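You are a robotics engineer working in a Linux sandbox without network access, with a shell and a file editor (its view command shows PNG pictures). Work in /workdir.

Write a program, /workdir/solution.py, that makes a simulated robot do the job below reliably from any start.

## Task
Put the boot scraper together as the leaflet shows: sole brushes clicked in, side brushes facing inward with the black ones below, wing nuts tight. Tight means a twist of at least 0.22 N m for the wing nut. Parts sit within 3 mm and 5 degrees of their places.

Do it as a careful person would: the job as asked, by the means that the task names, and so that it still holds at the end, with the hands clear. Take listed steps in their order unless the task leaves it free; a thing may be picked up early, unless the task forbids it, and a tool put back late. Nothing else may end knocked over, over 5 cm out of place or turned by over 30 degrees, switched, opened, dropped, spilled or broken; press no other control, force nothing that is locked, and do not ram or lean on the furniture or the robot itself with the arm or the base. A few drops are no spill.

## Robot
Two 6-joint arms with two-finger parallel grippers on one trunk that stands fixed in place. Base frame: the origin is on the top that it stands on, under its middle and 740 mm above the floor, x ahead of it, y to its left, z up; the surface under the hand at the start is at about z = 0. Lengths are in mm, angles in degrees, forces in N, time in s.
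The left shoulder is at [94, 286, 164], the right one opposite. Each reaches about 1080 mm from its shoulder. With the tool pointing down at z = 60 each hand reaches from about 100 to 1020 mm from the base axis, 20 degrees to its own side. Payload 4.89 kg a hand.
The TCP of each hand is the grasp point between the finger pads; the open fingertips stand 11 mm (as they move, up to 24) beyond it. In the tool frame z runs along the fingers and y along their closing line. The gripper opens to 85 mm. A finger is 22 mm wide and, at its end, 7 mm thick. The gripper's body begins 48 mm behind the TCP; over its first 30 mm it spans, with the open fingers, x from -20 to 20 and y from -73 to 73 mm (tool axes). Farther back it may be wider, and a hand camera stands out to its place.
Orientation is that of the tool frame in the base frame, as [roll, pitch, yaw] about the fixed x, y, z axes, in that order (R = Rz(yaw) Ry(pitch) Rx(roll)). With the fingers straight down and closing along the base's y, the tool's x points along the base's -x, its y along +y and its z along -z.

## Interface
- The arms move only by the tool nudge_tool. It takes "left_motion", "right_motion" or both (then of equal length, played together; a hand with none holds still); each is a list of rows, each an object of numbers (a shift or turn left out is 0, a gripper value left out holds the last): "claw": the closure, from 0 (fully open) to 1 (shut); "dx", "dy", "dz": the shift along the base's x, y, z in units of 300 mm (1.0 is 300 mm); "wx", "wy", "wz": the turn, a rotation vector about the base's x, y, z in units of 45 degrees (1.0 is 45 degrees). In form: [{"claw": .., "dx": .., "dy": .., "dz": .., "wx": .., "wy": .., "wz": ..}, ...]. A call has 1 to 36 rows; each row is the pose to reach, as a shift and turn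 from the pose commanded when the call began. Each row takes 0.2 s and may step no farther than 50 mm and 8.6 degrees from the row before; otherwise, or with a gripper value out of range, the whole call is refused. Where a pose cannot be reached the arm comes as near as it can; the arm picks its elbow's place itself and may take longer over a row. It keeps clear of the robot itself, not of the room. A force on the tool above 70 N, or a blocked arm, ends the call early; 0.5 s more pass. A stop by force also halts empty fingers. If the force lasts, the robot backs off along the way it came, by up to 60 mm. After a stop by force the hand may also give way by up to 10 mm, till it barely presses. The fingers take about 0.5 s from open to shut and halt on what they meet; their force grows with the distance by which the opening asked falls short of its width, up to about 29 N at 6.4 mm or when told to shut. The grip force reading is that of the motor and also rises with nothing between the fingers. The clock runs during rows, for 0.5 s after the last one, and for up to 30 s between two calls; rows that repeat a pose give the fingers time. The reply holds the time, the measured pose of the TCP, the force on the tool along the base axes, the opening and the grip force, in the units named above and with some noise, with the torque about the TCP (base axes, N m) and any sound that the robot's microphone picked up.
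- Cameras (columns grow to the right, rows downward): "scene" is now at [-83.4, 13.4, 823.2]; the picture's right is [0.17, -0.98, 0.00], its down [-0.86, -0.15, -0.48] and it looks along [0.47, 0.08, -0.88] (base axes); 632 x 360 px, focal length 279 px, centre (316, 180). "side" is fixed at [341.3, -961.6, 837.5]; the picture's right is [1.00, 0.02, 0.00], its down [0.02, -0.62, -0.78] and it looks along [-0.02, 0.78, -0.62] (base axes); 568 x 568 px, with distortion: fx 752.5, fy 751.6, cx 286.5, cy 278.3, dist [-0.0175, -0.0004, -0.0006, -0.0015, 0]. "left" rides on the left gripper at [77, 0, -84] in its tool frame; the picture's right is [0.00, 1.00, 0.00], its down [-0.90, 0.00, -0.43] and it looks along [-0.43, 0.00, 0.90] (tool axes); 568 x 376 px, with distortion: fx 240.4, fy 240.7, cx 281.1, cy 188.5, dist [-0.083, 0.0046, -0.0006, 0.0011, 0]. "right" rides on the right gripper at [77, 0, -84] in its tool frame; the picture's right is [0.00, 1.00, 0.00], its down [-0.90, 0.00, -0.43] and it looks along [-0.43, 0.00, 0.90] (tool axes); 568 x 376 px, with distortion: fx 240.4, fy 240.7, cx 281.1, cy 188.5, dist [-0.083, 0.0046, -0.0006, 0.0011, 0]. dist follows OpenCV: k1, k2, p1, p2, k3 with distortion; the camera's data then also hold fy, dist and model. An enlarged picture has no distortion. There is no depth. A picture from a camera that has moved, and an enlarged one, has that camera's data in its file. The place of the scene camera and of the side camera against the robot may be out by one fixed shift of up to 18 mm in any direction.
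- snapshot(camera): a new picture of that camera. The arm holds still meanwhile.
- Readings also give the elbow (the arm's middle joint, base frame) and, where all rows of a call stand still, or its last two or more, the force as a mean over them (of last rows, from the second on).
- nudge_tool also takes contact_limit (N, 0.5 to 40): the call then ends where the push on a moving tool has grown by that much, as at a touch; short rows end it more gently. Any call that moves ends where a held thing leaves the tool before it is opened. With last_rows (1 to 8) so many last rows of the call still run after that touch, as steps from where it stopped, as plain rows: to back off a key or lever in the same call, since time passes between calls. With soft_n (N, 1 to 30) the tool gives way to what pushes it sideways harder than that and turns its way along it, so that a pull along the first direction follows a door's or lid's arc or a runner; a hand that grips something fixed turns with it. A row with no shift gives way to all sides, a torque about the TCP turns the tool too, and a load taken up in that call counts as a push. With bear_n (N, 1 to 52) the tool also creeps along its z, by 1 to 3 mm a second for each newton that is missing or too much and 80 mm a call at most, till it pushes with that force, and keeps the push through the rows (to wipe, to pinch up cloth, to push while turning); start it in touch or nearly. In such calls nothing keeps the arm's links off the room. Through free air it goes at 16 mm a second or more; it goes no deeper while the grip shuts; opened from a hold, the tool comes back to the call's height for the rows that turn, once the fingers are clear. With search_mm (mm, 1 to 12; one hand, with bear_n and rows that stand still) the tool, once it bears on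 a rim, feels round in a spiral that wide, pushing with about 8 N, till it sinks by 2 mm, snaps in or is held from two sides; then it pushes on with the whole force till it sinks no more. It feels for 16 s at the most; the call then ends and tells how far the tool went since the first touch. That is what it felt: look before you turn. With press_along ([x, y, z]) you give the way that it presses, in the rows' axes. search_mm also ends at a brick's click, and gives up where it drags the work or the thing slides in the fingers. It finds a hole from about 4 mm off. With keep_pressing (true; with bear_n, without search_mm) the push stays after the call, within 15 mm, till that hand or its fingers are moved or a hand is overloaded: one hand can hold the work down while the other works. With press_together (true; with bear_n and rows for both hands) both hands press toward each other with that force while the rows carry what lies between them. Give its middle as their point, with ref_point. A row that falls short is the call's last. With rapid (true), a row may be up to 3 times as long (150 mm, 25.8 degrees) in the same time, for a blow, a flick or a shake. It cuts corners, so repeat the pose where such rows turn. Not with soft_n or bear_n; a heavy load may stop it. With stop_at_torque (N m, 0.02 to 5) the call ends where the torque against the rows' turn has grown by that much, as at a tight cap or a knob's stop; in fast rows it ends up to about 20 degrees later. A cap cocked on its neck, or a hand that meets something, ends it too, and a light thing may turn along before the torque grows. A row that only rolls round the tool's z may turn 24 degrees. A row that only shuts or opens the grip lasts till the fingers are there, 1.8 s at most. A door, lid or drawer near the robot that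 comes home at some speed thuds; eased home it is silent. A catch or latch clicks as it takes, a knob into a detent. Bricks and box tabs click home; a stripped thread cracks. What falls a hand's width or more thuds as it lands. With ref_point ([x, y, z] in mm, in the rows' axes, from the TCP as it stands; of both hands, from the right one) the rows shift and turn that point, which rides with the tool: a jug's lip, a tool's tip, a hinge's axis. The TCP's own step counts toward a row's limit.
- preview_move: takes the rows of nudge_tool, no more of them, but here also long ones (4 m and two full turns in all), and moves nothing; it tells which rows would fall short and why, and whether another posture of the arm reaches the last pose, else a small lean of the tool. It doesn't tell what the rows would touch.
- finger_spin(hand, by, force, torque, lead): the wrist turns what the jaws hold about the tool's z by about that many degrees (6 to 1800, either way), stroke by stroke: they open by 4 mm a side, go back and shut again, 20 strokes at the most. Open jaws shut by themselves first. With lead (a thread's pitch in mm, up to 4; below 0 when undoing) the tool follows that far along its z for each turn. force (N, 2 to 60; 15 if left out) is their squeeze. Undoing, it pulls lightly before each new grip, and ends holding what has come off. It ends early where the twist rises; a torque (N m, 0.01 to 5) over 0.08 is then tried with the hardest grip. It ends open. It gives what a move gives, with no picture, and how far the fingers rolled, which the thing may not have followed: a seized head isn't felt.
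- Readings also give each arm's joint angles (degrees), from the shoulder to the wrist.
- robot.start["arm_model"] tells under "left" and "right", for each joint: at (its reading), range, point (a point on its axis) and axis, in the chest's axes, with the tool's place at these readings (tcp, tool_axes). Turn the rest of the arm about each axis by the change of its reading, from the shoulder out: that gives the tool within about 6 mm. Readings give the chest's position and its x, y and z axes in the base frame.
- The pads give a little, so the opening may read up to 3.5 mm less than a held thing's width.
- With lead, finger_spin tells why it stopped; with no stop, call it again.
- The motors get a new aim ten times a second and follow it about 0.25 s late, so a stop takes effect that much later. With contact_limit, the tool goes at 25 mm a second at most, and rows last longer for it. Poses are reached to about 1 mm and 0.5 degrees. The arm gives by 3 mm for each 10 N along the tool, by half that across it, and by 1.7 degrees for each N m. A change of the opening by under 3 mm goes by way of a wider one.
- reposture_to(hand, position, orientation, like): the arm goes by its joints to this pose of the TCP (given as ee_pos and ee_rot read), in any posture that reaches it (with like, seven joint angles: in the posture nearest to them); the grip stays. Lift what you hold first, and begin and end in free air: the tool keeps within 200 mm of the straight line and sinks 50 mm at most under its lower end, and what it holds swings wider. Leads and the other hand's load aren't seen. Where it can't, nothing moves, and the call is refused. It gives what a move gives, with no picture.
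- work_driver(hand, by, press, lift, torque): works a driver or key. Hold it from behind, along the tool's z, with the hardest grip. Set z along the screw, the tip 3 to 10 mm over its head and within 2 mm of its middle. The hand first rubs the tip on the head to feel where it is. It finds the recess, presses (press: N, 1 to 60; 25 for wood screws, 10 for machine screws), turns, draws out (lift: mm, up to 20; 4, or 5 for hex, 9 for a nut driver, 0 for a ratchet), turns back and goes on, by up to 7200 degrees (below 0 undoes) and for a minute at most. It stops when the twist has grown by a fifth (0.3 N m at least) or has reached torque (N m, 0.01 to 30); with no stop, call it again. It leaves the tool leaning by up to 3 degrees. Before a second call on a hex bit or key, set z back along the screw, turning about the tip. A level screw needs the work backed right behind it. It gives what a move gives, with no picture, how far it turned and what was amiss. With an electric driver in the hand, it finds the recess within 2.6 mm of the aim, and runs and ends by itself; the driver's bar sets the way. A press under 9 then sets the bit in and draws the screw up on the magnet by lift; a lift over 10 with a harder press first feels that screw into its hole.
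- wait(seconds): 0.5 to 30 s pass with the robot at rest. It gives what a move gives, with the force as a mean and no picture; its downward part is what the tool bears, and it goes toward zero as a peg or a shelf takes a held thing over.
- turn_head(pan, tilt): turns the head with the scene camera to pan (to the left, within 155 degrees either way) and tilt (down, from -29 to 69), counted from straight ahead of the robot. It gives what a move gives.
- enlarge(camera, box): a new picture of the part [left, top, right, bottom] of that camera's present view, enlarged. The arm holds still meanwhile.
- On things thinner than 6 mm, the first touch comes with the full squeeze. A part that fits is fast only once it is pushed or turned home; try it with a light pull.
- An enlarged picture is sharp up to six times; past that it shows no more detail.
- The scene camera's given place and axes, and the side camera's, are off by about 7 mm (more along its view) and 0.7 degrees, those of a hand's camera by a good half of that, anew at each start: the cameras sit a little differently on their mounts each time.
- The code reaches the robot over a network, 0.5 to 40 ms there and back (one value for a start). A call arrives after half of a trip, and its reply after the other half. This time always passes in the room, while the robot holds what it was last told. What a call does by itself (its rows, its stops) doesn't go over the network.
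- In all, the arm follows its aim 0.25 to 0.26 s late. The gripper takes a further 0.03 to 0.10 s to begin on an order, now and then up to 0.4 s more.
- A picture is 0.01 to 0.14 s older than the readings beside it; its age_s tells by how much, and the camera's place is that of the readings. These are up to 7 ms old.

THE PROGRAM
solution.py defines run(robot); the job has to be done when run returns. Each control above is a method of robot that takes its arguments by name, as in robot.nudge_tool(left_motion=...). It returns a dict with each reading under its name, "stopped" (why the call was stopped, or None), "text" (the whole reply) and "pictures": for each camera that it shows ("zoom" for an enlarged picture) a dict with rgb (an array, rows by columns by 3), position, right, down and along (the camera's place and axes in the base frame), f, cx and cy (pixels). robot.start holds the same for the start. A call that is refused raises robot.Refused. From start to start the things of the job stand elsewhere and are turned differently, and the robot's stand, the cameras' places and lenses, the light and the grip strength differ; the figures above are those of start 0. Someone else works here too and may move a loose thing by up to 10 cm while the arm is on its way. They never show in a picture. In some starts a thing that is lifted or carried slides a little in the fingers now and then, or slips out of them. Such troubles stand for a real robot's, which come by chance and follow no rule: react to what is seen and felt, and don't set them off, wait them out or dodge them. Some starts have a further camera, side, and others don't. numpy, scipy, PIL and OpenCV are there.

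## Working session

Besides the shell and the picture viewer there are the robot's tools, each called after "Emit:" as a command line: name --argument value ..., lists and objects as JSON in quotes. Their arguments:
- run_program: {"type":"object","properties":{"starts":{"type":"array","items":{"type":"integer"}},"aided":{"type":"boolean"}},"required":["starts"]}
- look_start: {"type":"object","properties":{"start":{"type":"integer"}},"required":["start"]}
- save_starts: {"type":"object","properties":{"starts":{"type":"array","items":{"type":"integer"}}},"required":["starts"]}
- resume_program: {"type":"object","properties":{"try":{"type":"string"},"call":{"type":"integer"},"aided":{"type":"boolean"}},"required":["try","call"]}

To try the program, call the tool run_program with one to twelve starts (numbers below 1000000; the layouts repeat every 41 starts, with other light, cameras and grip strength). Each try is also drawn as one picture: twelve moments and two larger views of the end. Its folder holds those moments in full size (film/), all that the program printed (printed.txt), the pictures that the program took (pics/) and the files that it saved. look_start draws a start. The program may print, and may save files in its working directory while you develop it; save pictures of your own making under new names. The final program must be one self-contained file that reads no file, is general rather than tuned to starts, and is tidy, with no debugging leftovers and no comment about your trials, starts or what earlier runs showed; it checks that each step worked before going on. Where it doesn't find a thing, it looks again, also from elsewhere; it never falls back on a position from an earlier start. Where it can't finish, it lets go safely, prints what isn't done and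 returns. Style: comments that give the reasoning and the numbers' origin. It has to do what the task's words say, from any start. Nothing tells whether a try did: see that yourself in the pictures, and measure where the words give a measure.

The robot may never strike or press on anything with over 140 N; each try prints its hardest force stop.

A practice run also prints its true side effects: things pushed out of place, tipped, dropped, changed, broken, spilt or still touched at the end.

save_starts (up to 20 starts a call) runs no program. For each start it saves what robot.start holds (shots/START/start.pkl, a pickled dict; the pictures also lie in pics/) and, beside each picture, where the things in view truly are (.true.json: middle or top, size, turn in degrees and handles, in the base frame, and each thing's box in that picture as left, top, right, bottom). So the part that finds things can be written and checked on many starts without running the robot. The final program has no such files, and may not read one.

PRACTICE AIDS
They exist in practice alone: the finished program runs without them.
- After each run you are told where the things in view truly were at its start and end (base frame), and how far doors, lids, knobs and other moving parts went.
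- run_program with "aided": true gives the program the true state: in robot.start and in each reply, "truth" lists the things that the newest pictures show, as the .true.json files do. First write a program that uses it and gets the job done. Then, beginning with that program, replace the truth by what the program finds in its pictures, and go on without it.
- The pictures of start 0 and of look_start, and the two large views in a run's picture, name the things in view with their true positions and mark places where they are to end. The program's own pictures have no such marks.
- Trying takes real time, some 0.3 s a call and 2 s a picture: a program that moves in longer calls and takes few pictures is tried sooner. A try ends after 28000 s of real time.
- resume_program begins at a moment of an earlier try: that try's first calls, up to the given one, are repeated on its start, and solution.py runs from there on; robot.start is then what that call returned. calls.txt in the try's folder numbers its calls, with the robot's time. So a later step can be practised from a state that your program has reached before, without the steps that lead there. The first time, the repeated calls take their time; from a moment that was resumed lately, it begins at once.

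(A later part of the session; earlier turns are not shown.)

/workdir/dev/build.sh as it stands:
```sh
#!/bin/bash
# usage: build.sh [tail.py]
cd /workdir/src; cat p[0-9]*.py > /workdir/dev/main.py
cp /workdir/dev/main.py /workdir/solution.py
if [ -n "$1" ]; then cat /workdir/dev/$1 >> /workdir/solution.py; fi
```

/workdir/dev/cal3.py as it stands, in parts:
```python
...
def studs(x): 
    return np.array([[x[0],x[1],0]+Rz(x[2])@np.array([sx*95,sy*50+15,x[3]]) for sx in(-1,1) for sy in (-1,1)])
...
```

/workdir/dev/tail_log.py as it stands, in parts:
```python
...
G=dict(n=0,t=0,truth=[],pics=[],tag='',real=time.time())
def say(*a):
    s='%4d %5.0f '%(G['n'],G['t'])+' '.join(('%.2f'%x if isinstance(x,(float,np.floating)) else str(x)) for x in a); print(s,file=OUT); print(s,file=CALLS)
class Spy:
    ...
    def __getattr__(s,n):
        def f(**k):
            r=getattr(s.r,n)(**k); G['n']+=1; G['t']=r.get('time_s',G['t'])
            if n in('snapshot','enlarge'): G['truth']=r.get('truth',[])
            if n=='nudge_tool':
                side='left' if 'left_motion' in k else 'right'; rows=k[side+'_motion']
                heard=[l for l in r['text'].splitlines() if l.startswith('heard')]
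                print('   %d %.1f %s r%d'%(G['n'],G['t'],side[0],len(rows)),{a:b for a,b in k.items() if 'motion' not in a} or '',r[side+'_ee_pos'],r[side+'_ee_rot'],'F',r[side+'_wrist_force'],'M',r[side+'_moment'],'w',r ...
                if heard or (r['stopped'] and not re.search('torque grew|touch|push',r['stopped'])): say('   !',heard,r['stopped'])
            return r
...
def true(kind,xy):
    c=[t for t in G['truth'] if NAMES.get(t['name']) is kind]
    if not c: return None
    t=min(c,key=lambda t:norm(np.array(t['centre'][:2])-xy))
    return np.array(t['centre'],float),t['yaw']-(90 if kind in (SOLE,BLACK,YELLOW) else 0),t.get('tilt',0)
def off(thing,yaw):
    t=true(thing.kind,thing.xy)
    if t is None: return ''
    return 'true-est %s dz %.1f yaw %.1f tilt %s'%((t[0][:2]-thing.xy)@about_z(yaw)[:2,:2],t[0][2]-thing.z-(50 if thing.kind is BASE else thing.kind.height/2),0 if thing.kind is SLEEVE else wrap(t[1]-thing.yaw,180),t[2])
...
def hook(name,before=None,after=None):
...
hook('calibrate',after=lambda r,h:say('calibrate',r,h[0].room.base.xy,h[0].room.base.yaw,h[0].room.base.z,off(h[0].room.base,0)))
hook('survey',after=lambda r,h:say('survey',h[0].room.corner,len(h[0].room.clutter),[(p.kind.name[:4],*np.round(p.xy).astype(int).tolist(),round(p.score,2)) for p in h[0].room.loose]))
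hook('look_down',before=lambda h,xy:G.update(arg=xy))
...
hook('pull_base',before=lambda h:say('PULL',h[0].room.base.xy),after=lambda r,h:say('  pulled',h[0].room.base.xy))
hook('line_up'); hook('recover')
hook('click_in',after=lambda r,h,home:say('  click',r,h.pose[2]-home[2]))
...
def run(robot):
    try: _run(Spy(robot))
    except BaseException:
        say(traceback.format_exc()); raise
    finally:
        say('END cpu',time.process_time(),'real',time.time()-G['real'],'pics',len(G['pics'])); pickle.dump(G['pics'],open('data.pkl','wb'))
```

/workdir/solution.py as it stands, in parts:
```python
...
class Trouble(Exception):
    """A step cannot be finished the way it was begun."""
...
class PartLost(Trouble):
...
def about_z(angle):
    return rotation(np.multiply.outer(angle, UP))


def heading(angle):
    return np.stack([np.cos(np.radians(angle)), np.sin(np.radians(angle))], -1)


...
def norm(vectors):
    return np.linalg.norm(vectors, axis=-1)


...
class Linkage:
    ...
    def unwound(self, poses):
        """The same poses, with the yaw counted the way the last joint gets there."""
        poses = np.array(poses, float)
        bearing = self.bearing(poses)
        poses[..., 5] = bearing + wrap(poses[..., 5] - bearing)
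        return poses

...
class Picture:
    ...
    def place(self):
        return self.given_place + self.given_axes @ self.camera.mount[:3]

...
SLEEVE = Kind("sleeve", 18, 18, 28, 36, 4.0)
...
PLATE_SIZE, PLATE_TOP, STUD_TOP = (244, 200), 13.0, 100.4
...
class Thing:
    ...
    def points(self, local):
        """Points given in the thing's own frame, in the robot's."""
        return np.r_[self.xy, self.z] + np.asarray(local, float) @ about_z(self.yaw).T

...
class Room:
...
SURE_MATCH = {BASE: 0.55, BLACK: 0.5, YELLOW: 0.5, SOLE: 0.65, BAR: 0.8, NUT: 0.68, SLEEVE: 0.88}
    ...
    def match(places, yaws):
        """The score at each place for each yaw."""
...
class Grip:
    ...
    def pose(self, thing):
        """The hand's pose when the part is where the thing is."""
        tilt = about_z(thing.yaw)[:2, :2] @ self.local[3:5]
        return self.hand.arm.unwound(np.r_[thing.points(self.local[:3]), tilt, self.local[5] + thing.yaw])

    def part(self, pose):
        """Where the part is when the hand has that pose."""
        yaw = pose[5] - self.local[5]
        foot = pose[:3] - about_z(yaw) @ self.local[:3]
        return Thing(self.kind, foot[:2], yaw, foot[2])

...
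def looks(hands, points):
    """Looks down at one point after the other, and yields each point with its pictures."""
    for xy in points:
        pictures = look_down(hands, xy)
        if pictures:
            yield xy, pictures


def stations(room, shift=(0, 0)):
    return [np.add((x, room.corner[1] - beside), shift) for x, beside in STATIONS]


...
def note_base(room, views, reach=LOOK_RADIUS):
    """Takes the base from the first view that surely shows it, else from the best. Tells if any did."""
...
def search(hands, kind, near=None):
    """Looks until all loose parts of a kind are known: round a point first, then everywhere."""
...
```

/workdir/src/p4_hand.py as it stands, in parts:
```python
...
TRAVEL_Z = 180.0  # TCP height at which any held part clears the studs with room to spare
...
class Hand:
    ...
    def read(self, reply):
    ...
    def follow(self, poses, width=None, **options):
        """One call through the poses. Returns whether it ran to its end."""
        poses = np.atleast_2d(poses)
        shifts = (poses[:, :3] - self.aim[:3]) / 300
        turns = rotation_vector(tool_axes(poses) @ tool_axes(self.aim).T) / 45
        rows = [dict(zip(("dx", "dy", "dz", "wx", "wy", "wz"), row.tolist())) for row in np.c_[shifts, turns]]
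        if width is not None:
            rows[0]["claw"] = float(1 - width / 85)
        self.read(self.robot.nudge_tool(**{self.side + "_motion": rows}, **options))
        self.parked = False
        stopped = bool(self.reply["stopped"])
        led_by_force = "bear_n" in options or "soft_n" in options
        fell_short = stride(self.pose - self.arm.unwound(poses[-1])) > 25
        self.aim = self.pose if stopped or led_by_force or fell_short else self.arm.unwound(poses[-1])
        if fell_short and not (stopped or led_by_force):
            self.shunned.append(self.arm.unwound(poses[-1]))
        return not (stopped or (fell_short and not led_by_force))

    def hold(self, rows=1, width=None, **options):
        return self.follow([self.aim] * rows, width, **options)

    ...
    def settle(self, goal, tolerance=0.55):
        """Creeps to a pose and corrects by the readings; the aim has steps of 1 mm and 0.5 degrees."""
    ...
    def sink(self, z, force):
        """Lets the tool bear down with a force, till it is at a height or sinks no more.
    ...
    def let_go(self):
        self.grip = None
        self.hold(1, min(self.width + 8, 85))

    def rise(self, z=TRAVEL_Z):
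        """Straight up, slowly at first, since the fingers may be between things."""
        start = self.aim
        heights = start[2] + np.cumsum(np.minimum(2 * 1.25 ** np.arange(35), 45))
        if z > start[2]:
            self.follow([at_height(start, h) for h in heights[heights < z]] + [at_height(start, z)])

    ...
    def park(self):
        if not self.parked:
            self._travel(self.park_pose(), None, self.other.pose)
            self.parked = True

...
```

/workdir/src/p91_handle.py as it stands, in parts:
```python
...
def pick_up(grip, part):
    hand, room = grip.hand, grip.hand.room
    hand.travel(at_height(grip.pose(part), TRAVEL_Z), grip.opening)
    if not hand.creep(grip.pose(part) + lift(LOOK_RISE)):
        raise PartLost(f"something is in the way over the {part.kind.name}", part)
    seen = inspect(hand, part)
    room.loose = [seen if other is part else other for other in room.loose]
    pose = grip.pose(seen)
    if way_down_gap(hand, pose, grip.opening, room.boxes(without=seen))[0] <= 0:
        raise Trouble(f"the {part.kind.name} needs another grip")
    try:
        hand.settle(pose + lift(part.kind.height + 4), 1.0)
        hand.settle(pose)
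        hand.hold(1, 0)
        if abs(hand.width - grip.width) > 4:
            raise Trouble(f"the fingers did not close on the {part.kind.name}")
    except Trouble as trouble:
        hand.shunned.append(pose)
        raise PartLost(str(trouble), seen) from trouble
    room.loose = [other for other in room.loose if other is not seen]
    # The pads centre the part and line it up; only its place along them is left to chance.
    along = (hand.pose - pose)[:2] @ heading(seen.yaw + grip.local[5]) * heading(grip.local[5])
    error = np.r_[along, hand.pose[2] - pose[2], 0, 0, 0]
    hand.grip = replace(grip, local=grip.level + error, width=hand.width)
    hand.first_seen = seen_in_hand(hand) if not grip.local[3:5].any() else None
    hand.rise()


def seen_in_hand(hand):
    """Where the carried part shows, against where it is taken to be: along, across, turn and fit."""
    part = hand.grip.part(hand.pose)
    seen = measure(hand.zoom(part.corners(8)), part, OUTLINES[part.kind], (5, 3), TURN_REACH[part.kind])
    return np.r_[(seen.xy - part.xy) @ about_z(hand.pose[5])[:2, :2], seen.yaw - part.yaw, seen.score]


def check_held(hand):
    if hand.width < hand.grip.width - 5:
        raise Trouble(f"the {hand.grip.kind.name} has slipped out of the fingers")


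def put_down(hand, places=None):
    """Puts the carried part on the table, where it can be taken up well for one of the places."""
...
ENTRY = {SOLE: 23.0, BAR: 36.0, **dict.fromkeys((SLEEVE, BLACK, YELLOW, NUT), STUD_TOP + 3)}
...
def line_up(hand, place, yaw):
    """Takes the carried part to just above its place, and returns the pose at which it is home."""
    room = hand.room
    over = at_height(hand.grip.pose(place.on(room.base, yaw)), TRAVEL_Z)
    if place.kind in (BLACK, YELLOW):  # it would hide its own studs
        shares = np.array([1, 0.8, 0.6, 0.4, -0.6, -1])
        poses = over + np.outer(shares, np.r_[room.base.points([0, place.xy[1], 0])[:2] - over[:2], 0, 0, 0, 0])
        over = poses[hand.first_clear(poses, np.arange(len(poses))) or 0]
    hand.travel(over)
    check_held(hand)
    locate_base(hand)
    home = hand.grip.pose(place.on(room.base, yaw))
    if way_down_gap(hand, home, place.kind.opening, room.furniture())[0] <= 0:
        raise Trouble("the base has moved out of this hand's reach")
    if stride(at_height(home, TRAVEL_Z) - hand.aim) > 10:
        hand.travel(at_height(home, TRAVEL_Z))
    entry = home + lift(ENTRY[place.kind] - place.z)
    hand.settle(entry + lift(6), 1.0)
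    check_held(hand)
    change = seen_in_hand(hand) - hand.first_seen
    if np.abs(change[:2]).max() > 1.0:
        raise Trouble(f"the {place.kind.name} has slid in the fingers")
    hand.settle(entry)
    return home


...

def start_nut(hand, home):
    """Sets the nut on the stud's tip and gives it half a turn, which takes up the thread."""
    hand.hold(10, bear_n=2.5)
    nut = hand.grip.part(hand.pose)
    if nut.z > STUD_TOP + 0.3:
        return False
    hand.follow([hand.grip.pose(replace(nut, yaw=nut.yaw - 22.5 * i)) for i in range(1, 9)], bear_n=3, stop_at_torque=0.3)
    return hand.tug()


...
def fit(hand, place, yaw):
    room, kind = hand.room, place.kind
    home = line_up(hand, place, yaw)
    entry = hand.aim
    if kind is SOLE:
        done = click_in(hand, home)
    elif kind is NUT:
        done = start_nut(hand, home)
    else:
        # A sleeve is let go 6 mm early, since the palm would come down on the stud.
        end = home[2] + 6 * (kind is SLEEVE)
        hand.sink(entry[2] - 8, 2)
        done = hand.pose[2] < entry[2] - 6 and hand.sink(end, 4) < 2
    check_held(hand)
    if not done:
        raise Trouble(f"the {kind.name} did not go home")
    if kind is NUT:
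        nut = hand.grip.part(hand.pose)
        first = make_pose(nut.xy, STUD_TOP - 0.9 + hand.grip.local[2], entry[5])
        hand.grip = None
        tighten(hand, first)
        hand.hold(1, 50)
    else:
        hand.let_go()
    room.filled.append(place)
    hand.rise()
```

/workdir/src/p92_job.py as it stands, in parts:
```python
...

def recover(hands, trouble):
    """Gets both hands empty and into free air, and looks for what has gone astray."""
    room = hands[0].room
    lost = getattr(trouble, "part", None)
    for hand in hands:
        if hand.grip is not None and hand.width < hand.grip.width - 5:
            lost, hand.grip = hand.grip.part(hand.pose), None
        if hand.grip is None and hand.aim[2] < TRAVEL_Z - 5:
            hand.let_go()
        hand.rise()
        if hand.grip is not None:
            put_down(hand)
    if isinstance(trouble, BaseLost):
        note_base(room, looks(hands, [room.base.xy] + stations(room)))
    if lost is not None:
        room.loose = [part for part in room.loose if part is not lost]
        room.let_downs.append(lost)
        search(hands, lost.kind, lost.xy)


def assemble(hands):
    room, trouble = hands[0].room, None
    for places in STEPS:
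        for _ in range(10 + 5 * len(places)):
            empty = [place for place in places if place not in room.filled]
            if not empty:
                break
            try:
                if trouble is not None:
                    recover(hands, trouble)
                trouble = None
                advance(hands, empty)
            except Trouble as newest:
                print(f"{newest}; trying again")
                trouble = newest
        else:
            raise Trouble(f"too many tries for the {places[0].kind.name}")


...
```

View /workdir/v/a.png

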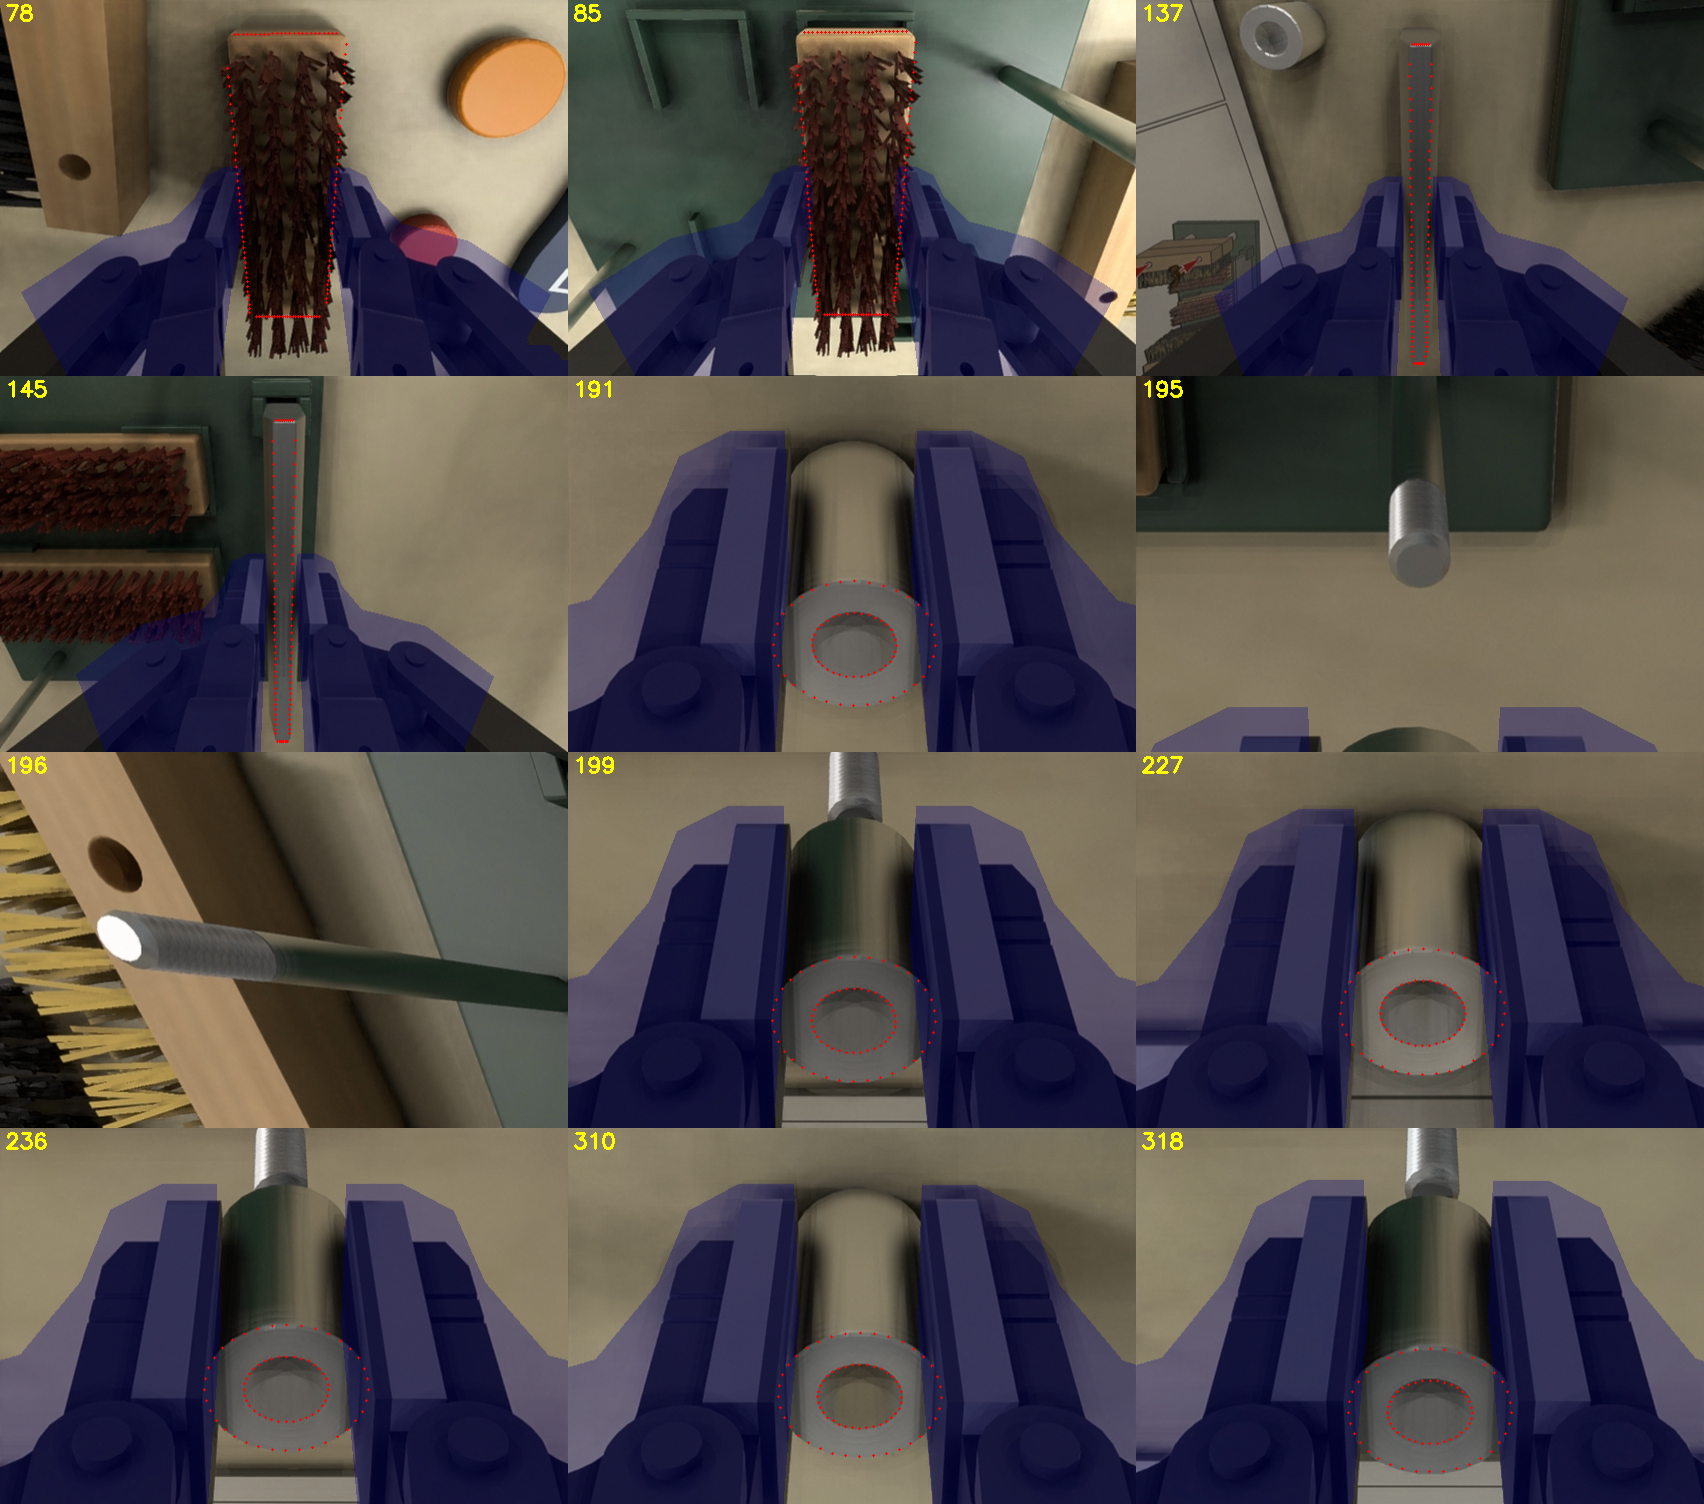

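```bash
cd /workdir/src; python - <<'EOF'
s=open('p4_hand.py').read()
s=s.replace('''            self.shunned.append(self.arm.unwound(poses[-1]))
''','''            self.shunned.append(self.arm.unwound(poses[-1]))
        if self.grip is not None and self.width < self.grip.width - 5:
            part, self.grip = self.grip.part(self.pose), None
            raise PartLost(f"the {part.kind.name} has slipped out of the fingers", part)
''')
open('p4_hand.py','w').write(s)
s=open('p91_handle.py').read()
s=s.replace('''    hand.grip = replace(grip, local=grip.level + error, width=hand.width)
    hand.first_seen = seen_in_hand(hand) if not grip.local[3:5].any() else None
''','''    hand.grip = replace(grip, local=grip.level + error)
    if not grip.local[3:5].any():
        hand.first_seen = seen_in_hand(hand)
        hand.grip.local[:2] -= hand.first_seen[0] * heading(grip.local[5])
        hand.first_seen[0] = 0
''')
s=s.replace('''def check_held(hand):
    if hand.width < hand.grip.width - 5:
        raise Trouble(f"the {hand.grip.kind.name} has slipped out of the fingers")


''','')
s=s.replace("        check_held(hand)\n","").replace("    check_held(hand)\n","")
s=s.replace('''def start_nut(hand, home):''','''def slide_in(hand, home):
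    """Lowers a long part into its slots or over its studs. Where it catches, it is tried a little aside."""
    way = 1
    for attempt, shift in enumerate([(0, 0), (1, 0), (-1, 0), (0, 1), (0, -1), (2, 0), (-2, 0)]):
        if attempt:
            aside = about_z(home[5])[:2, :2] @ shift * 0.9 * way
            hand.settle(np.r_[home[:2] + aside, hand.pose[2] + 2.5, home[3:]])
        # 3 N on one end would turn it in the fingers; the last edge to catch on lies 20 below the first.
        past = max(home[2], home[2] + ENTRY[hand.grip.kind] - hand.grip.part(home).z - 28)
        if hand.sink(past, 2.2) < 2 and hand.sink(home[2], 4) < 2:
            return True
        if not attempt:  # away from the end that the moment shows to bear
            way = np.sign(hand.moment[:2] @ heading(home[5] + 90)) or 1
    return False


def thread_on(hand):
    """Lowers a sleeve until the gripper's body, 48 behind the TCP, is just over the stud."""
    end = STUD_TOP - 48 + 3
    for width in (2, 3, 4):
        if hand.sink(end, 5) < 2:
            return True
        hand.hold(2, bear_n=5, search_mm=width)
    return hand.sink(end, 5) < 2


def start_nut(hand, home):''')
s=s.replace('''    else:
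        # A sleeve is let go 6 mm early, since the palm would come down on the stud.
        end = home[2] + 6 * (kind is SLEEVE)
        hand.sink(entry[2] - 8, 2)
        done = hand.pose[2] < entry[2] - 6 and hand.sink(end, 4) < 2
''','''    else:
        done = thread_on(hand) if kind is SLEEVE else slide_in(hand, home)
''')
s=s.replace('''    if np.abs(change[:2]).max() > 1.0:
''','''    if np.abs(change[:2]).max() > 1.0 and place.kind is not SLEEVE:
''')
open('p91_handle.py','w').write(s)
s=open('p92_job.py').read()
a=s.index('def recover'); b=s.index('def assemble')
s=s[:a]+'''def free_hands(hands):
    """Gets both hands empty and into free air."""
    for hand in hands:
        if hand.grip is None and hand.aim[2] < TRAVEL_Z - 5:
            hand.let_go()
        hand.rise()
        if hand.grip is not None:
            put_down(hand)


def recover(hands, trouble):
    """Frees the hands and looks for what has gone astray."""
    room = hands[0].room
    free_hands(hands)
    if isinstance(trouble, BaseLost):
        note_base(room, looks(hands, [room.base.xy] + stations(room)))
    if isinstance(trouble, PartLost):
        room.loose = [part for part in room.loose if part is not trouble.part]
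        room.let_downs.append(trouble.part)
        search(hands, trouble.part.kind, trouble.part.xy)


'''+s[b:]
s=s.replace('''    for hand in hands:
        hand.park()
''','''    free_hands(hands)
    for hand in hands:
        hand.park()
''')
open('p92_job.py','w').write(s)
s=open('../dev/tail_log.py').read()
s=s.replace("t=min(c,key=lambda t:norm(np.array(t['centre'][:2])-xy))","t=min(c,key=lambda t:norm(np.array(t['centre'])-xy))").replace("t=true(thing.kind,thing.xy)","t=true(thing.kind,thing.points([0,0,thing.kind.height/2]))")
s=s.replace("hook('line_up'); hook('recover')","""class Enough(Exception): pass
def count(*a):
    G['troubles']=G.get('troubles',0)+1
    if G['troubles']>LIMIT: raise Enough()
hook('line_up'); hook('recover',before=count); hook('advance',before=lambda *a: G['t']>MAXT and (G.update(troubles=99),count()))
hook('slide_in',after=lambda r,h,home:say('  slide',r,h.pose[2]-home[2],'calls',G['n']-G['n0'],'xy',(h.pose-home)[:2]@about_z(home[5])[:2,:2]),before=lambda *a:G.update(n0=G['n']))
hook('thread_on',after=lambda r,h:say('  thread',r,h.pose[2],'calls',G['n']-G['n0']),before=lambda *a:G.update(n0=G['n']))
LIMIT=6; MAXT=1100""")
s=s.replace("    except BaseException:","    except Enough: say('ENOUGH')\n    except BaseException:")
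s=s.replace("                if heard or (r['stopped'] and not re.search('torque grew|touch|push',r['stopped'])): say('   !',heard,r['stopped'])","""                if heard or (r['stopped'] and not re.search('torque grew|as much as was asked',r['stopped'])): say('   !',heard,r['stopped'])
                if 'search_mm' in k: say('   search:',[l for l in r['text'].splitlines() if not re.match('(left|right|time|chest|head)',l)])""")
s=s.replace("round(p.score,2)) for p in h[0].room.loose]))","round(float(p.score),2)) for p in h[0].room.loose if p.score<SURE_MATCH[p.kind]],len(h[0].room.loose)))").replace("round(p.score,2))","round(float(p.score),2))")
open('../dev/tail_log.py','w').write(s)
EOF
cd ../dev; ./build.sh tail_log.py; python -c "import ast;ast.parse(open('/workdir/solution.py').read())"; grep -n "check_held" ../solution.py
```

```text
(no output)
```

Emit:
run_program --starts '[1,2,3,4,5,6,7,8]' --aided true

```text
start 1: the program ran to its end; ended at 497 s after 414 calls; force stops 0; side effects: none; picture: runs/018_start1/film.png
truly, at the start (base frame, mm): scraper base middle [279.0, 276.0, 50.0], turned -95.0 degrees; scraper bar middle [475.0, 301.0, 21.0], turned -64.0 degrees; stiff side brush middle [328.0, 457.0, 13.0], turned -85.0 degrees; soft side brush middle [327.0, 545.0, 13.0], turned -83.0 degrees; stiff side brush middle [265.0, 24.0, 13.0], turned 89.0 degrees; soft side brush middle [316.0, 104.0, 13.0], turned 90.0 degrees; spacer sleeve middle [497.0, 422.0, 14.0], turned -148.0 degrees; spacer sleeve middle [346.0, 667.0, 14.0], turned 152.0 degrees; spacer sleeve middle [517.0, -100.0, 14.0], turned -175.0 degrees; spacer sleeve middle [460.0, 70.0, 14.0], turned -38.0 degrees; sole brush middle [302.0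, -57.0, 18.0], turned -86.0 degrees; wing nut middle [474.0, 471.0, 10.0], turned -33.0 degrees; wing nut middle [498.0, 552.0, 10.0], turned 26.0 degrees; wing nut middle [405.0, 6.0, 10.0], turned -101.0 degrees; wing nut middle [419.0, -54.0, 10.0], turned 145.0 degrees; leaflet middle [629.0, 280.0, 133.0], turned -90.0 degrees
truly, at the end (base frame, mm): scraper base middle [290.0, 245.0, 50.0], turned -98.0 degrees; scraper bar middle [475.0, 301.0, 21.0], turned -64.0 degrees; stiff side brush middle [328.0, 457.0, 13.0], turned -85.0 degrees; soft side brush middle [327.0, 545.0, 13.0], turned -83.0 degrees; stiff side brush middle [265.0, 24.0, 13.0], turned 89.0 degrees; soft side brush middle [121.0, 131.0, 13.0], turned -180.0 degrees; spacer sleeve middle [497.0, 422.0, 14.0], turned -148.0 degrees; spacer sleeve middle [346.0, 667.0, 14.0], turned 152.0 degrees; spacer sleeve middle [517.0, -100.0, 14.0], turned -175.0 degrees; spacer sleeve middle [460.0, 70.0, 14.0], turned -38.0 degrees; sole brush middle [144.0, 613.0, 18.0], turned -33.0 degrees; sole brush middle [302.0, -57.0, 18.0], turned -86.0 degrees; wing nut middle [474.0, 471.0, 10.0], turned -33.0 degrees; wing nut middle [498.0, 552.0, 10.0], turned 26.0 degrees; wing nut middle [405.0, 6.0, 10.0], turned -101.0 degrees; wing nut middle [419.0, -54.0, 10.0], turned 145.0 degrees
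Stopped: too many tries for the sole brush. Not fitted: sole brush, sole brush, scraper bar, sleeve, sleeve, sleeve, sleeve, black side brush, black side brush, yellow side brush, yellow side brush, wing nut, wing nut, wing nut, wing nut.

start 2: the program ran to its end; ended at 950 s after 636 calls; force stops 0; side effects: none; picture: runs/018_start2/film.png
truly, at the start (base frame, mm): scraper base middle [316.0, 83.0, 50.0], turned -89.0 degrees; scraper bar middle [484.0, 16.0, 21.0], turned -93.0 degrees; stiff side brush middle [362.0, 257.0, 13.0], turned -84.0 degrees; soft side brush middle [419.0, 384.0, 13.0], turned 83.0 degrees; stiff side brush middle [336.0, -169.0, 13.0], turned 90.0 degrees; soft side brush middle [325.0, -98.0, 13.0], turned 90.0 degrees; spacer sleeve middle [615.0, 374.0, 14.0], turned 40.0 degrees; spacer sleeve middle [611.0, 451.0, 14.0], turned 27.0 degrees; spacer sleeve middle [581.0, -172.0, 14.0], turned 74.0 degrees; spacer sleeve middle [462.0, -98.0, 14.0], turned -1.0 degrees; sole brush middle [248.0, 438.0, 18.0], turned -41.0 degrees; sole brush middle [364.0, -263.0, 18.0], turned -79.0 degrees; wing nut middle [467.0, 156.0, 10.0], turned 128.0 degrees; wing nut middle [341.0, 487.0, 10.0], turned -101.0 degrees; wing nut middle [547.0, -285.0, 10.0], turned -6.0 degrees; wing nut middle [500.0, -237.0, 10.0], turned -44.0 degrees
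truly, at the end (base frame, mm): scraper base middle [316.0, 83.0, 50.0], turned -89.0 degrees; scraper bar middle [484.0, 16.0, 21.0], turned -93.0 degrees; stiff side brush middle [362.0, 257.0, 13.0], turned -84.0 degrees; soft side brush middle [419.0, 384.0, 13.0], turned 83.0 degrees; stiff side brush middle [336.0, -169.0, 13.0], turned 90.0 degrees; soft side brush middle [325.0, -98.0, 13.0], turned 90.0 degrees; spacer sleeve middle [615.0, 374.0, 14.0], turned 40.0 degrees; spacer sleeve middle [611.0, 451.0, 14.0], turned 27.0 degrees; spacer sleeve middle [581.0, -172.0, 14.0], turned 74.0 degrees; spacer sleeve middle [462.0, -98.0, 14.0], turned -1.0 degrees; sole brush middle [336.0, 114.0, 31.0], turned -90.0 degrees; sole brush middle [332.0, 57.0, 38.0], turned -87.0 degrees; wing nut middle [467.0, 156.0, 10.0], turned 128.0 degrees; wing nut middle [341.0, 487.0, 10.0], turned -101.0 degrees; wing nut middle [547.0, -285.0, 10.0], turned -6.0 degrees; wing nut middle [500.0, -237.0, 10.0], turned -44.0 degrees
the sole brush has slid in the fingers; trying again
the sole brush has slid in the fingers; trying again
the sole brush has slipped out of the fingers; trying again
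the sole brush is not where it was; trying again
the sole brush is not where it was; trying again
Stopped: too many tries for the sole brush. Not fitted: sole brush, scraper bar, sleeve, sleeve, sleeve, sleeve, black side brush, black side brush, yellow side brush, yellow side brush, wing nut, wing nut, wing nut, wing nut.

start 3: the program ran to its end; ended at 510 s after 415 calls; force stops 0; side effects: none; picture: runs/018_start3/film.png
truly, at the start (base frame, mm): scraper base middle [309.0, 378.0, 50.0], turned -88.0 degrees; scraper bar middle [463.0, 461.0, 21.0], turned -72.0 degrees; stiff side brush middle [275.0, 558.0, 13.0], turned -92.0 degrees; soft side brush middle [364.0, 650.0, 13.0], turned -101.0 degrees; stiff side brush middle [383.0, 103.0, 13.0], turned -91.0 degrees; soft side brush middle [228.0, 185.0, 13.0], turned 85.0 degrees; spacer sleeve middle [255.0, 781.0, 14.0], turned 41.0 degrees; spacer sleeve middle [232.0, 717.0, 14.0], turned 131.0 degrees; spacer sleeve middle [361.0, 163.0, 14.0], turned 44.0 degrees; spacer sleeve middle [506.0, 94.0, 14.0], turned -9.0 degrees; sole brush middle [423.0, 776.0, 18.0], turned -68.0 degrees; sole brush middle [347.0, 29.0, 18.0], turned -101.0 degrees; wing nut middle [494.0, 581.0, 10.0], turned -108.0 degrees; wing nut middle [123.0, 612.0, 10.0], turned -24.0 degrees; wing nut middle [400.0, 214.0, 10.0], turned 106.0 degrees; wing nut middle [634.0, 100.0, 10.0], turned -83.0 degrees
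truly, at the end (base frame, mm): scraper base middle [315.0, 388.0, 50.0], turned -86.0 degrees; scraper bar middle [463.0, 461.0, 21.0], turned -72.0 degrees; stiff side brush middle [171.0, 75.0, 13.0], turned 90.0 degrees; soft side brush middle [364.0, 650.0, 13.0], turned -101.0 degrees; stiff side brush middle [383.0, 103.0, 13.0], turned -91.0 degrees; soft side brush middle [228.0, 185.0, 13.0], turned 85.0 degrees; spacer sleeve middle [255.0, 781.0, 14.0], turned 41.0 degrees; spacer sleeve middle [232.0, 717.0, 14.0], turned 131.0 degrees; spacer sleeve middle [361.0, 163.0, 14.0], turned 44.0 degrees; spacer sleeve middle [506.0, 94.0, 14.0], turned -9.0 degrees; sole brush middle [423.0, 776.0, 18.0], turned -68.0 degrees; sole brush middle [347.0, 29.0, 18.0], turned -101.0 degrees; wing nut middle [494.0, 581.0, 10.0], turned -108.0 degrees; wing nut middle [123.0, 612.0, 10.0], turned -24.0 degrees; wing nut middle [400.0, 214.0, 10.0], turned 106.0 degrees; wing nut middle [634.0, 100.0, 10.0], turned -83.0 degrees
Stopped: too many tries for the sole brush. Not fitted: sole brush, sole brush, scraper bar, sleeve, sleeve, sleeve, sleeve, black side brush, black side brush, yellow side brush, yellow side brush, wing nut, wing nut, wing nut, wing nut.

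start 4: the program ran to its end; ended at 1140 s after 706 calls; force stops 0; side effects: none; picture: runs/018_start4/film.png
truly, at the start (base frame, mm): scraper base middle [325.0, 280.0, 50.0], turned -90.0 degrees; scraper bar middle [468.0, 175.0, 21.0], turned 102.0 degrees; stiff side brush middle [296.0, 494.0, 13.0], turned 87.0 degrees; soft side brush middle [340.0, 577.0, 13.0], turned -94.0 degrees; stiff side brush middle [100.0, 138.0, 13.0], turned -72.0 degrees; soft side brush middle [325.0, 79.0, 13.0], turned 105.0 degrees; spacer sleeve middle [612.0, 530.0, 14.0], turned -18.0 degrees; spacer sleeve middle [202.0, 569.0, 14.0], turned -156.0 degrees; spacer sleeve middle [397.0, 3.0, 14.0], turned 125.0 degrees; spacer sleeve middle [451.0, 36.0, 14.0], turned -72.0 degrees; sole brush middle [412.0, 683.0, 18.0], turned 78.0 degrees; sole brush middle [366.0, -64.0, 18.0], turned -96.0 degrees; wing nut middle [459.0, 435.0, 10.0], turned -72.0 degrees; wing nut middle [466.0, 557.0, 10.0], turned -37.0 degrees; wing nut middle [560.0, 27.0, 10.0], turned 52.0 degrees; wing nut middle [617.0, -30.0, 10.0], turned -87.0 degrees
truly, at the end (base frame, mm): scraper base middle [324.0, 280.0, 50.0], turned -90.0 degrees; scraper bar middle [243.0, 280.0, 34.0], turned 90.0 degrees; stiff side brush middle [338.0, 199.0, 54.0], turned 90.0 degrees; soft side brush middle [339.0, 363.0, 80.0], turned -90.0 degrees; stiff side brush middle [340.0, 362.0, 54.0], turned -90.0 degrees; soft side brush middle [338.0, 197.0, 80.0], turned 90.0 degrees; spacer sleeve middle [289.0, 376.0, 27.0], turned -69.0 degrees; spacer sleeve middle [389.0, 375.0, 27.0], turned -161.0 degrees; spacer sleeve middle [288.0, 186.0, 27.0], turned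 129.0 degrees; spacer sleeve middle [388.0, 185.0, 27.0], turned -64.0 degrees; sole brush middle [344.0, 249.0, 31.0], turned -91.0 degrees; sole brush middle [344.0, 311.0, 31.0], turned -90.0 degrees; wing nut middle [389.0, 375.0, 103.0], turned 83.0 degrees; wing nut middle [388.0, 185.0, 103.0], turned 81.0 degrees; wing nut middle [560.0, 27.0, 10.0], turned 52.0 degrees; wing nut middle [288.0, 185.0, 103.0], turned 147.0 degrees
the sole brush has slipped out of the fingers; trying again

start 5: the program ran to its end; ended at 455 s after 270 calls; force stops 0; side effects: bs floor1 is still touched; picture: runs/018_start5/film.png
truly, at the start (base frame, mm): scraper base middle [354.0, 284.0, 50.0], turned -90.0 degrees; scraper bar middle [570.0, 591.0, 21.0], turned -7.0 degrees; stiff side brush middle [349.0, 454.0, 13.0], turned -86.0 degrees; soft side brush middle [387.0, 543.0, 13.0], turned -84.0 degrees; stiff side brush middle [233.0, 14.0, 13.0], turned -101.0 degrees; soft side brush middle [334.0, 107.0, 13.0], turned 95.0 degrees; spacer sleeve middle [355.0, 664.0, 14.0], turned 173.0 degrees; spacer sleeve middle [221.0, 694.0, 14.0], turned 126.0 degrees; spacer sleeve middle [497.0, 329.0, 14.0], turned 2.0 degrees; spacer sleeve middle [430.0, -38.0, 14.0], turned -84.0 degrees; sole brush middle [208.0, 559.0, 18.0], turned -96.0 degrees; sole brush middle [290.0, -81.0, 18.0], turned -87.0 degrees; wing nut middle [493.0, 261.0, 10.0], turned -177.0 degrees; wing nut middle [570.0, 658.0, 10.0], turned 24.0 degrees; wing nut middle [486.0, 32.0, 10.0], turned 147.0 degrees; wing nut middle [553.0, 0.0, 10.0], turned -112.0 degrees
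truly, at the end (base frame, mm): scraper base middle [354.0, 284.0, 50.0], turned -90.0 degrees; scraper bar middle [570.0, 591.0, 21.0], turned -7.0 degrees; stiff side brush middle [349.0, 454.0, 13.0], turned -86.0 degrees; soft side brush middle [387.0, 543.0, 13.0], turned -84.0 degrees; stiff side brush middle [233.0, 14.0, 13.0], turned -101.0 degrees; soft side brush middle [334.0, 107.0, 13.0], turned 95.0 degrees; spacer sleeve middle [355.0, 664.0, 14.0], turned 173.0 degrees; spacer sleeve middle [497.0, 329.0, 14.0], turned 2.0 degrees; spacer sleeve middle [430.0, -38.0, 14.0], turned -84.0 degrees; sole brush middle [208.0, 559.0, 18.0], turned -96.0 degrees; sole brush middle [372.0, 316.0, 48.0], turned -90.0 degrees; wing nut middle [493.0, 261.0, 10.0], turned -177.0 degrees; wing nut middle [570.0, 658.0, 10.0], turned 24.0 degrees; wing nut middle [486.0, 32.0, 10.0], turned 147.0 degrees; wing nut middle [553.0, 0.0, 10.0], turned -112.0 degrees; leaflet middle [629.0, 280.0, 133.0], turned -90.0 degrees
the sole brush did not go home; trying again
the sole brush has slid in the fingers; trying again
the sole brush has slid in the fingers; trying again
the sole brush has slid in the fingers; trying again
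the sole brush has slid in the fingers; trying again
the sole brush has slid in the fingers; trying again
the sole brush has slid in the fingers; trying again

start 6: the program ran to its end; ended at 1115 s after 677 calls; force stops 0; side effects: none; picture: runs/018_start6/film.png
truly, at the start (base frame, mm): scraper base middle [297.0, 68.0, 50.0], turned -90.0 degrees; scraper bar middle [461.0, 168.0, 21.0], turned 78.0 degrees; stiff side brush middle [289.0, 262.0, 13.0], turned -98.0 degrees; soft side brush middle [240.0, 358.0, 13.0], turned -89.0 degrees; stiff side brush middle [289.0, -190.0, 13.0], turned -87.0 degrees; soft side brush middle [300.0, -112.0, 13.0], turned 89.0 degrees; spacer sleeve middle [401.0, 304.0, 14.0], turned -144.0 degrees; spacer sleeve middle [232.0, 421.0, 14.0], turned -100.0 degrees; spacer sleeve middle [489.0, -96.0, 14.0], turned -63.0 degrees; spacer sleeve middle [347.0, -281.0, 14.0], turned -54.0 degrees; sole brush middle [390.0, 433.0, 18.0], turned -81.0 degrees; sole brush middle [238.0, -279.0, 18.0], turned -98.0 degrees; wing nut middle [418.0, 362.0, 10.0], turned -65.0 degrees; wing nut middle [556.0, 364.0, 10.0], turned -12.0 degrees; wing nut middle [412.0, -229.0, 10.0], turned -44.0 degrees; wing nut middle [444.0, -167.0, 10.0], turned 175.0 degrees
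truly, at the end (base frame, mm): scraper base middle [297.0, 68.0, 50.0], turned -90.0 degrees; scraper bar middle [215.0, 68.0, 34.0], turned 90.0 degrees; stiff side brush middle [310.0, 150.0, 54.0], turned -90.0 degrees; soft side brush middle [310.0, 151.0, 80.0], turned -89.0 degrees; stiff side brush middle [311.0, -14.0, 54.0], turned 90.0 degrees; soft side brush middle [312.0, -14.0, 80.0], turned 90.0 degrees; spacer sleeve middle [262.0, -26.0, 27.0], turned -142.0 degrees; spacer sleeve middle [360.0, 163.0, 27.0], turned -97.0 degrees; spacer sleeve middle [362.0, -26.0, 27.0], turned -53.0 degrees; spacer sleeve middle [260.0, 163.0, 27.0], turned -52.0 degrees; sole brush middle [317.0, 99.0, 31.0], turned -90.0 degrees; sole brush middle [317.0, 37.0, 31.0], turned -90.0 degrees; wing nut middle [119.0, 106.0, 10.0], turned -180.0 degrees; wing nut middle [556.0, 364.0, 10.0], turned -12.0 degrees; wing nut middle [360.0, 164.0, 103.0], turned 109.0 degrees; wing nut middle [262.0, -27.0, 103.0], turned -32.0 degrees
the sole brush has slid in the fingers; trying again
the fingers did not close on the sleeve; trying again
the black side brush has slid in the fingers; trying again
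the yellow side brush has slid in the fingers; trying again
the wing nut has slid in the fingers; trying again

start 7: the program ran to its end; ended at 1148 s after 760 calls; force stops 0; side effects: none; picture: runs/018_start7/film.png
truly, at the start (base frame, mm): scraper base middle [242.0, 85.0, 50.0], turned -15.0 degrees; scraper bar middle [452.0, 87.0, 21.0], turned 74.0 degrees; stiff side brush middle [300.0, 262.0, 13.0], turned -93.0 degrees; soft side brush middle [302.0, 344.0, 13.0], turned -95.0 degrees; stiff side brush middle [326.0, -195.0, 13.0], turned 93.0 degrees; soft side brush middle [282.0, -115.0, 13.0], turned 91.0 degrees; spacer sleeve middle [414.0, 276.0, 14.0], turned -134.0 degrees; spacer sleeve middle [493.0, 305.0, 14.0], turned 57.0 degrees; spacer sleeve middle [498.0, -38.0, 14.0], turned -19.0 degrees; spacer sleeve middle [667.0, -200.0, 14.0], turned 138.0 degrees; sole brush middle [312.0, 411.0, 18.0], turned -90.0 degrees; sole brush middle [249.0, -290.0, 18.0], turned -91.0 degrees; wing nut middle [395.0, 489.0, 10.0], turned 104.0 degrees; wing nut middle [584.0, 397.0, 10.0], turned 147.0 degrees; wing nut middle [538.0, -177.0, 10.0], turned -22.0 degrees; wing nut middle [484.0, -281.0, 10.0], turned -41.0 degrees
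truly, at the end (base frame, mm): scraper base middle [252.0, 75.0, 50.0], turned -17.0 degrees; scraper bar middle [229.0, -2.0, 34.0], turned 163.0 degrees; stiff side brush middle [334.0, 64.0, 54.0], turned 164.0 degrees; soft side brush middle [179.0, 112.0, 80.0], turned -17.0 degrees; stiff side brush middle [178.0, 112.0, 54.0], turned -16.0 degrees; soft side brush middle [336.0, 66.0, 80.0], turned 164.0 degrees; spacer sleeve middle [333.0, 13.0, 27.0], turned -134.0 degrees; spacer sleeve middle [361.0, 109.0, 27.0], turned 66.0 degrees; spacer sleeve middle [151.0, 68.0, 27.0], turned -40.0 degrees; spacer sleeve middle [179.0, 164.0, 27.0], turned -86.0 degrees; sole brush middle [228.0, 103.0, 31.0], turned -17.0 degrees; sole brush middle [288.0, 86.0, 31.0], turned -17.0 degrees; wing nut middle [395.0, 489.0, 10.0], turned 104.0 degrees; wing nut middle [584.0, 397.0, 10.0], turned 147.0 degrees; wing nut middle [294.0, 231.0, 10.0], turned -179.0 degrees; wing nut middle [333.0, 14.0, 103.0], turned 116.0 degrees
the sole brush needs another grip; trying again
the wing nut did not go home; trying again
the studs are not where they were; trying again
the studs are not where they were; trying again
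the studs are not where they were; trying again

start 8: the program ran to its end; ended at 483 s after 303 calls; force stops 0; side effects: bs floor0 is still touched; picture: runs/018_start8/film.png
truly, at the start (base frame, mm): scraper base middle [304.0, 86.0, 50.0], turned 7.0 degrees; scraper bar middle [476.0, 65.0, 21.0], turned -79.0 degrees; stiff side brush middle [265.0, 250.0, 13.0], turned -83.0 degrees; soft side brush middle [294.0, 359.0, 13.0], turned -67.0 degrees; stiff side brush middle [353.0, -172.0, 13.0], turned 88.0 degrees; soft side brush middle [295.0, -88.0, 13.0], turned 98.0 degrees; spacer sleeve middle [487.0, 162.0, 14.0], turned 73.0 degrees; spacer sleeve middle [451.0, 423.0, 14.0], turned 174.0 degrees; spacer sleeve middle [479.0, -68.0, 14.0], turned -152.0 degrees; spacer sleeve middle [586.0, -233.0, 14.0], turned -38.0 degrees; sole brush middle [407.0, 505.0, 18.0], turned 80.0 degrees; sole brush middle [220.0, -283.0, 18.0], turned -79.0 degrees; wing nut middle [538.0, 457.0, 10.0], turned 5.0 degrees; wing nut middle [499.0, 356.0, 10.0], turned -133.0 degrees; wing nut middle [348.0, -269.0, 10.0], turned -127.0 degrees; wing nut middle [629.0, -212.0, 10.0], turned -97.0 degrees
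truly, at the end (base frame, mm): scraper base middle [304.0, 86.0, 50.0], turned 7.0 degrees; scraper bar middle [476.0, 65.0, 21.0], turned -79.0 degrees; stiff side brush middle [265.0, 250.0, 13.0], turned -83.0 degrees; soft side brush middle [294.0, 359.0, 13.0], turned -67.0 degrees; stiff side brush middle [353.0, -172.0, 13.0], turned 88.0 degrees; soft side brush middle [295.0, -88.0, 13.0], turned 98.0 degrees; spacer sleeve middle [487.0, 162.0, 14.0], turned 73.0 degrees; spacer sleeve middle [451.0, 423.0, 14.0], turned 174.0 degrees; spacer sleeve middle [479.0, -68.0, 14.0], turned -152.0 degrees; spacer sleeve middle [586.0, -233.0, 14.0], turned -38.0 degrees; sole brush middle [408.0, 513.0, 18.0], turned 81.0 degrees; sole brush middle [271.0, 102.0, 31.0], turned 7.0 degrees; wing nut middle [538.0, 457.0, 10.0], turned 5.0 degrees; wing nut middle [499.0, 356.0, 10.0], turned -133.0 degrees; wing nut middle [348.0, -269.0, 10.0], turned -127.0 degrees; wing nut middle [629.0, -212.0, 10.0], turned -97.0 degrees
the hand met something; trying again
the hand met something; trying again
the hand met something; trying again
the hand met something; trying again
the hand met something; trying again
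the sole brush needs another grip; trying again
the hand met something; trying again
```

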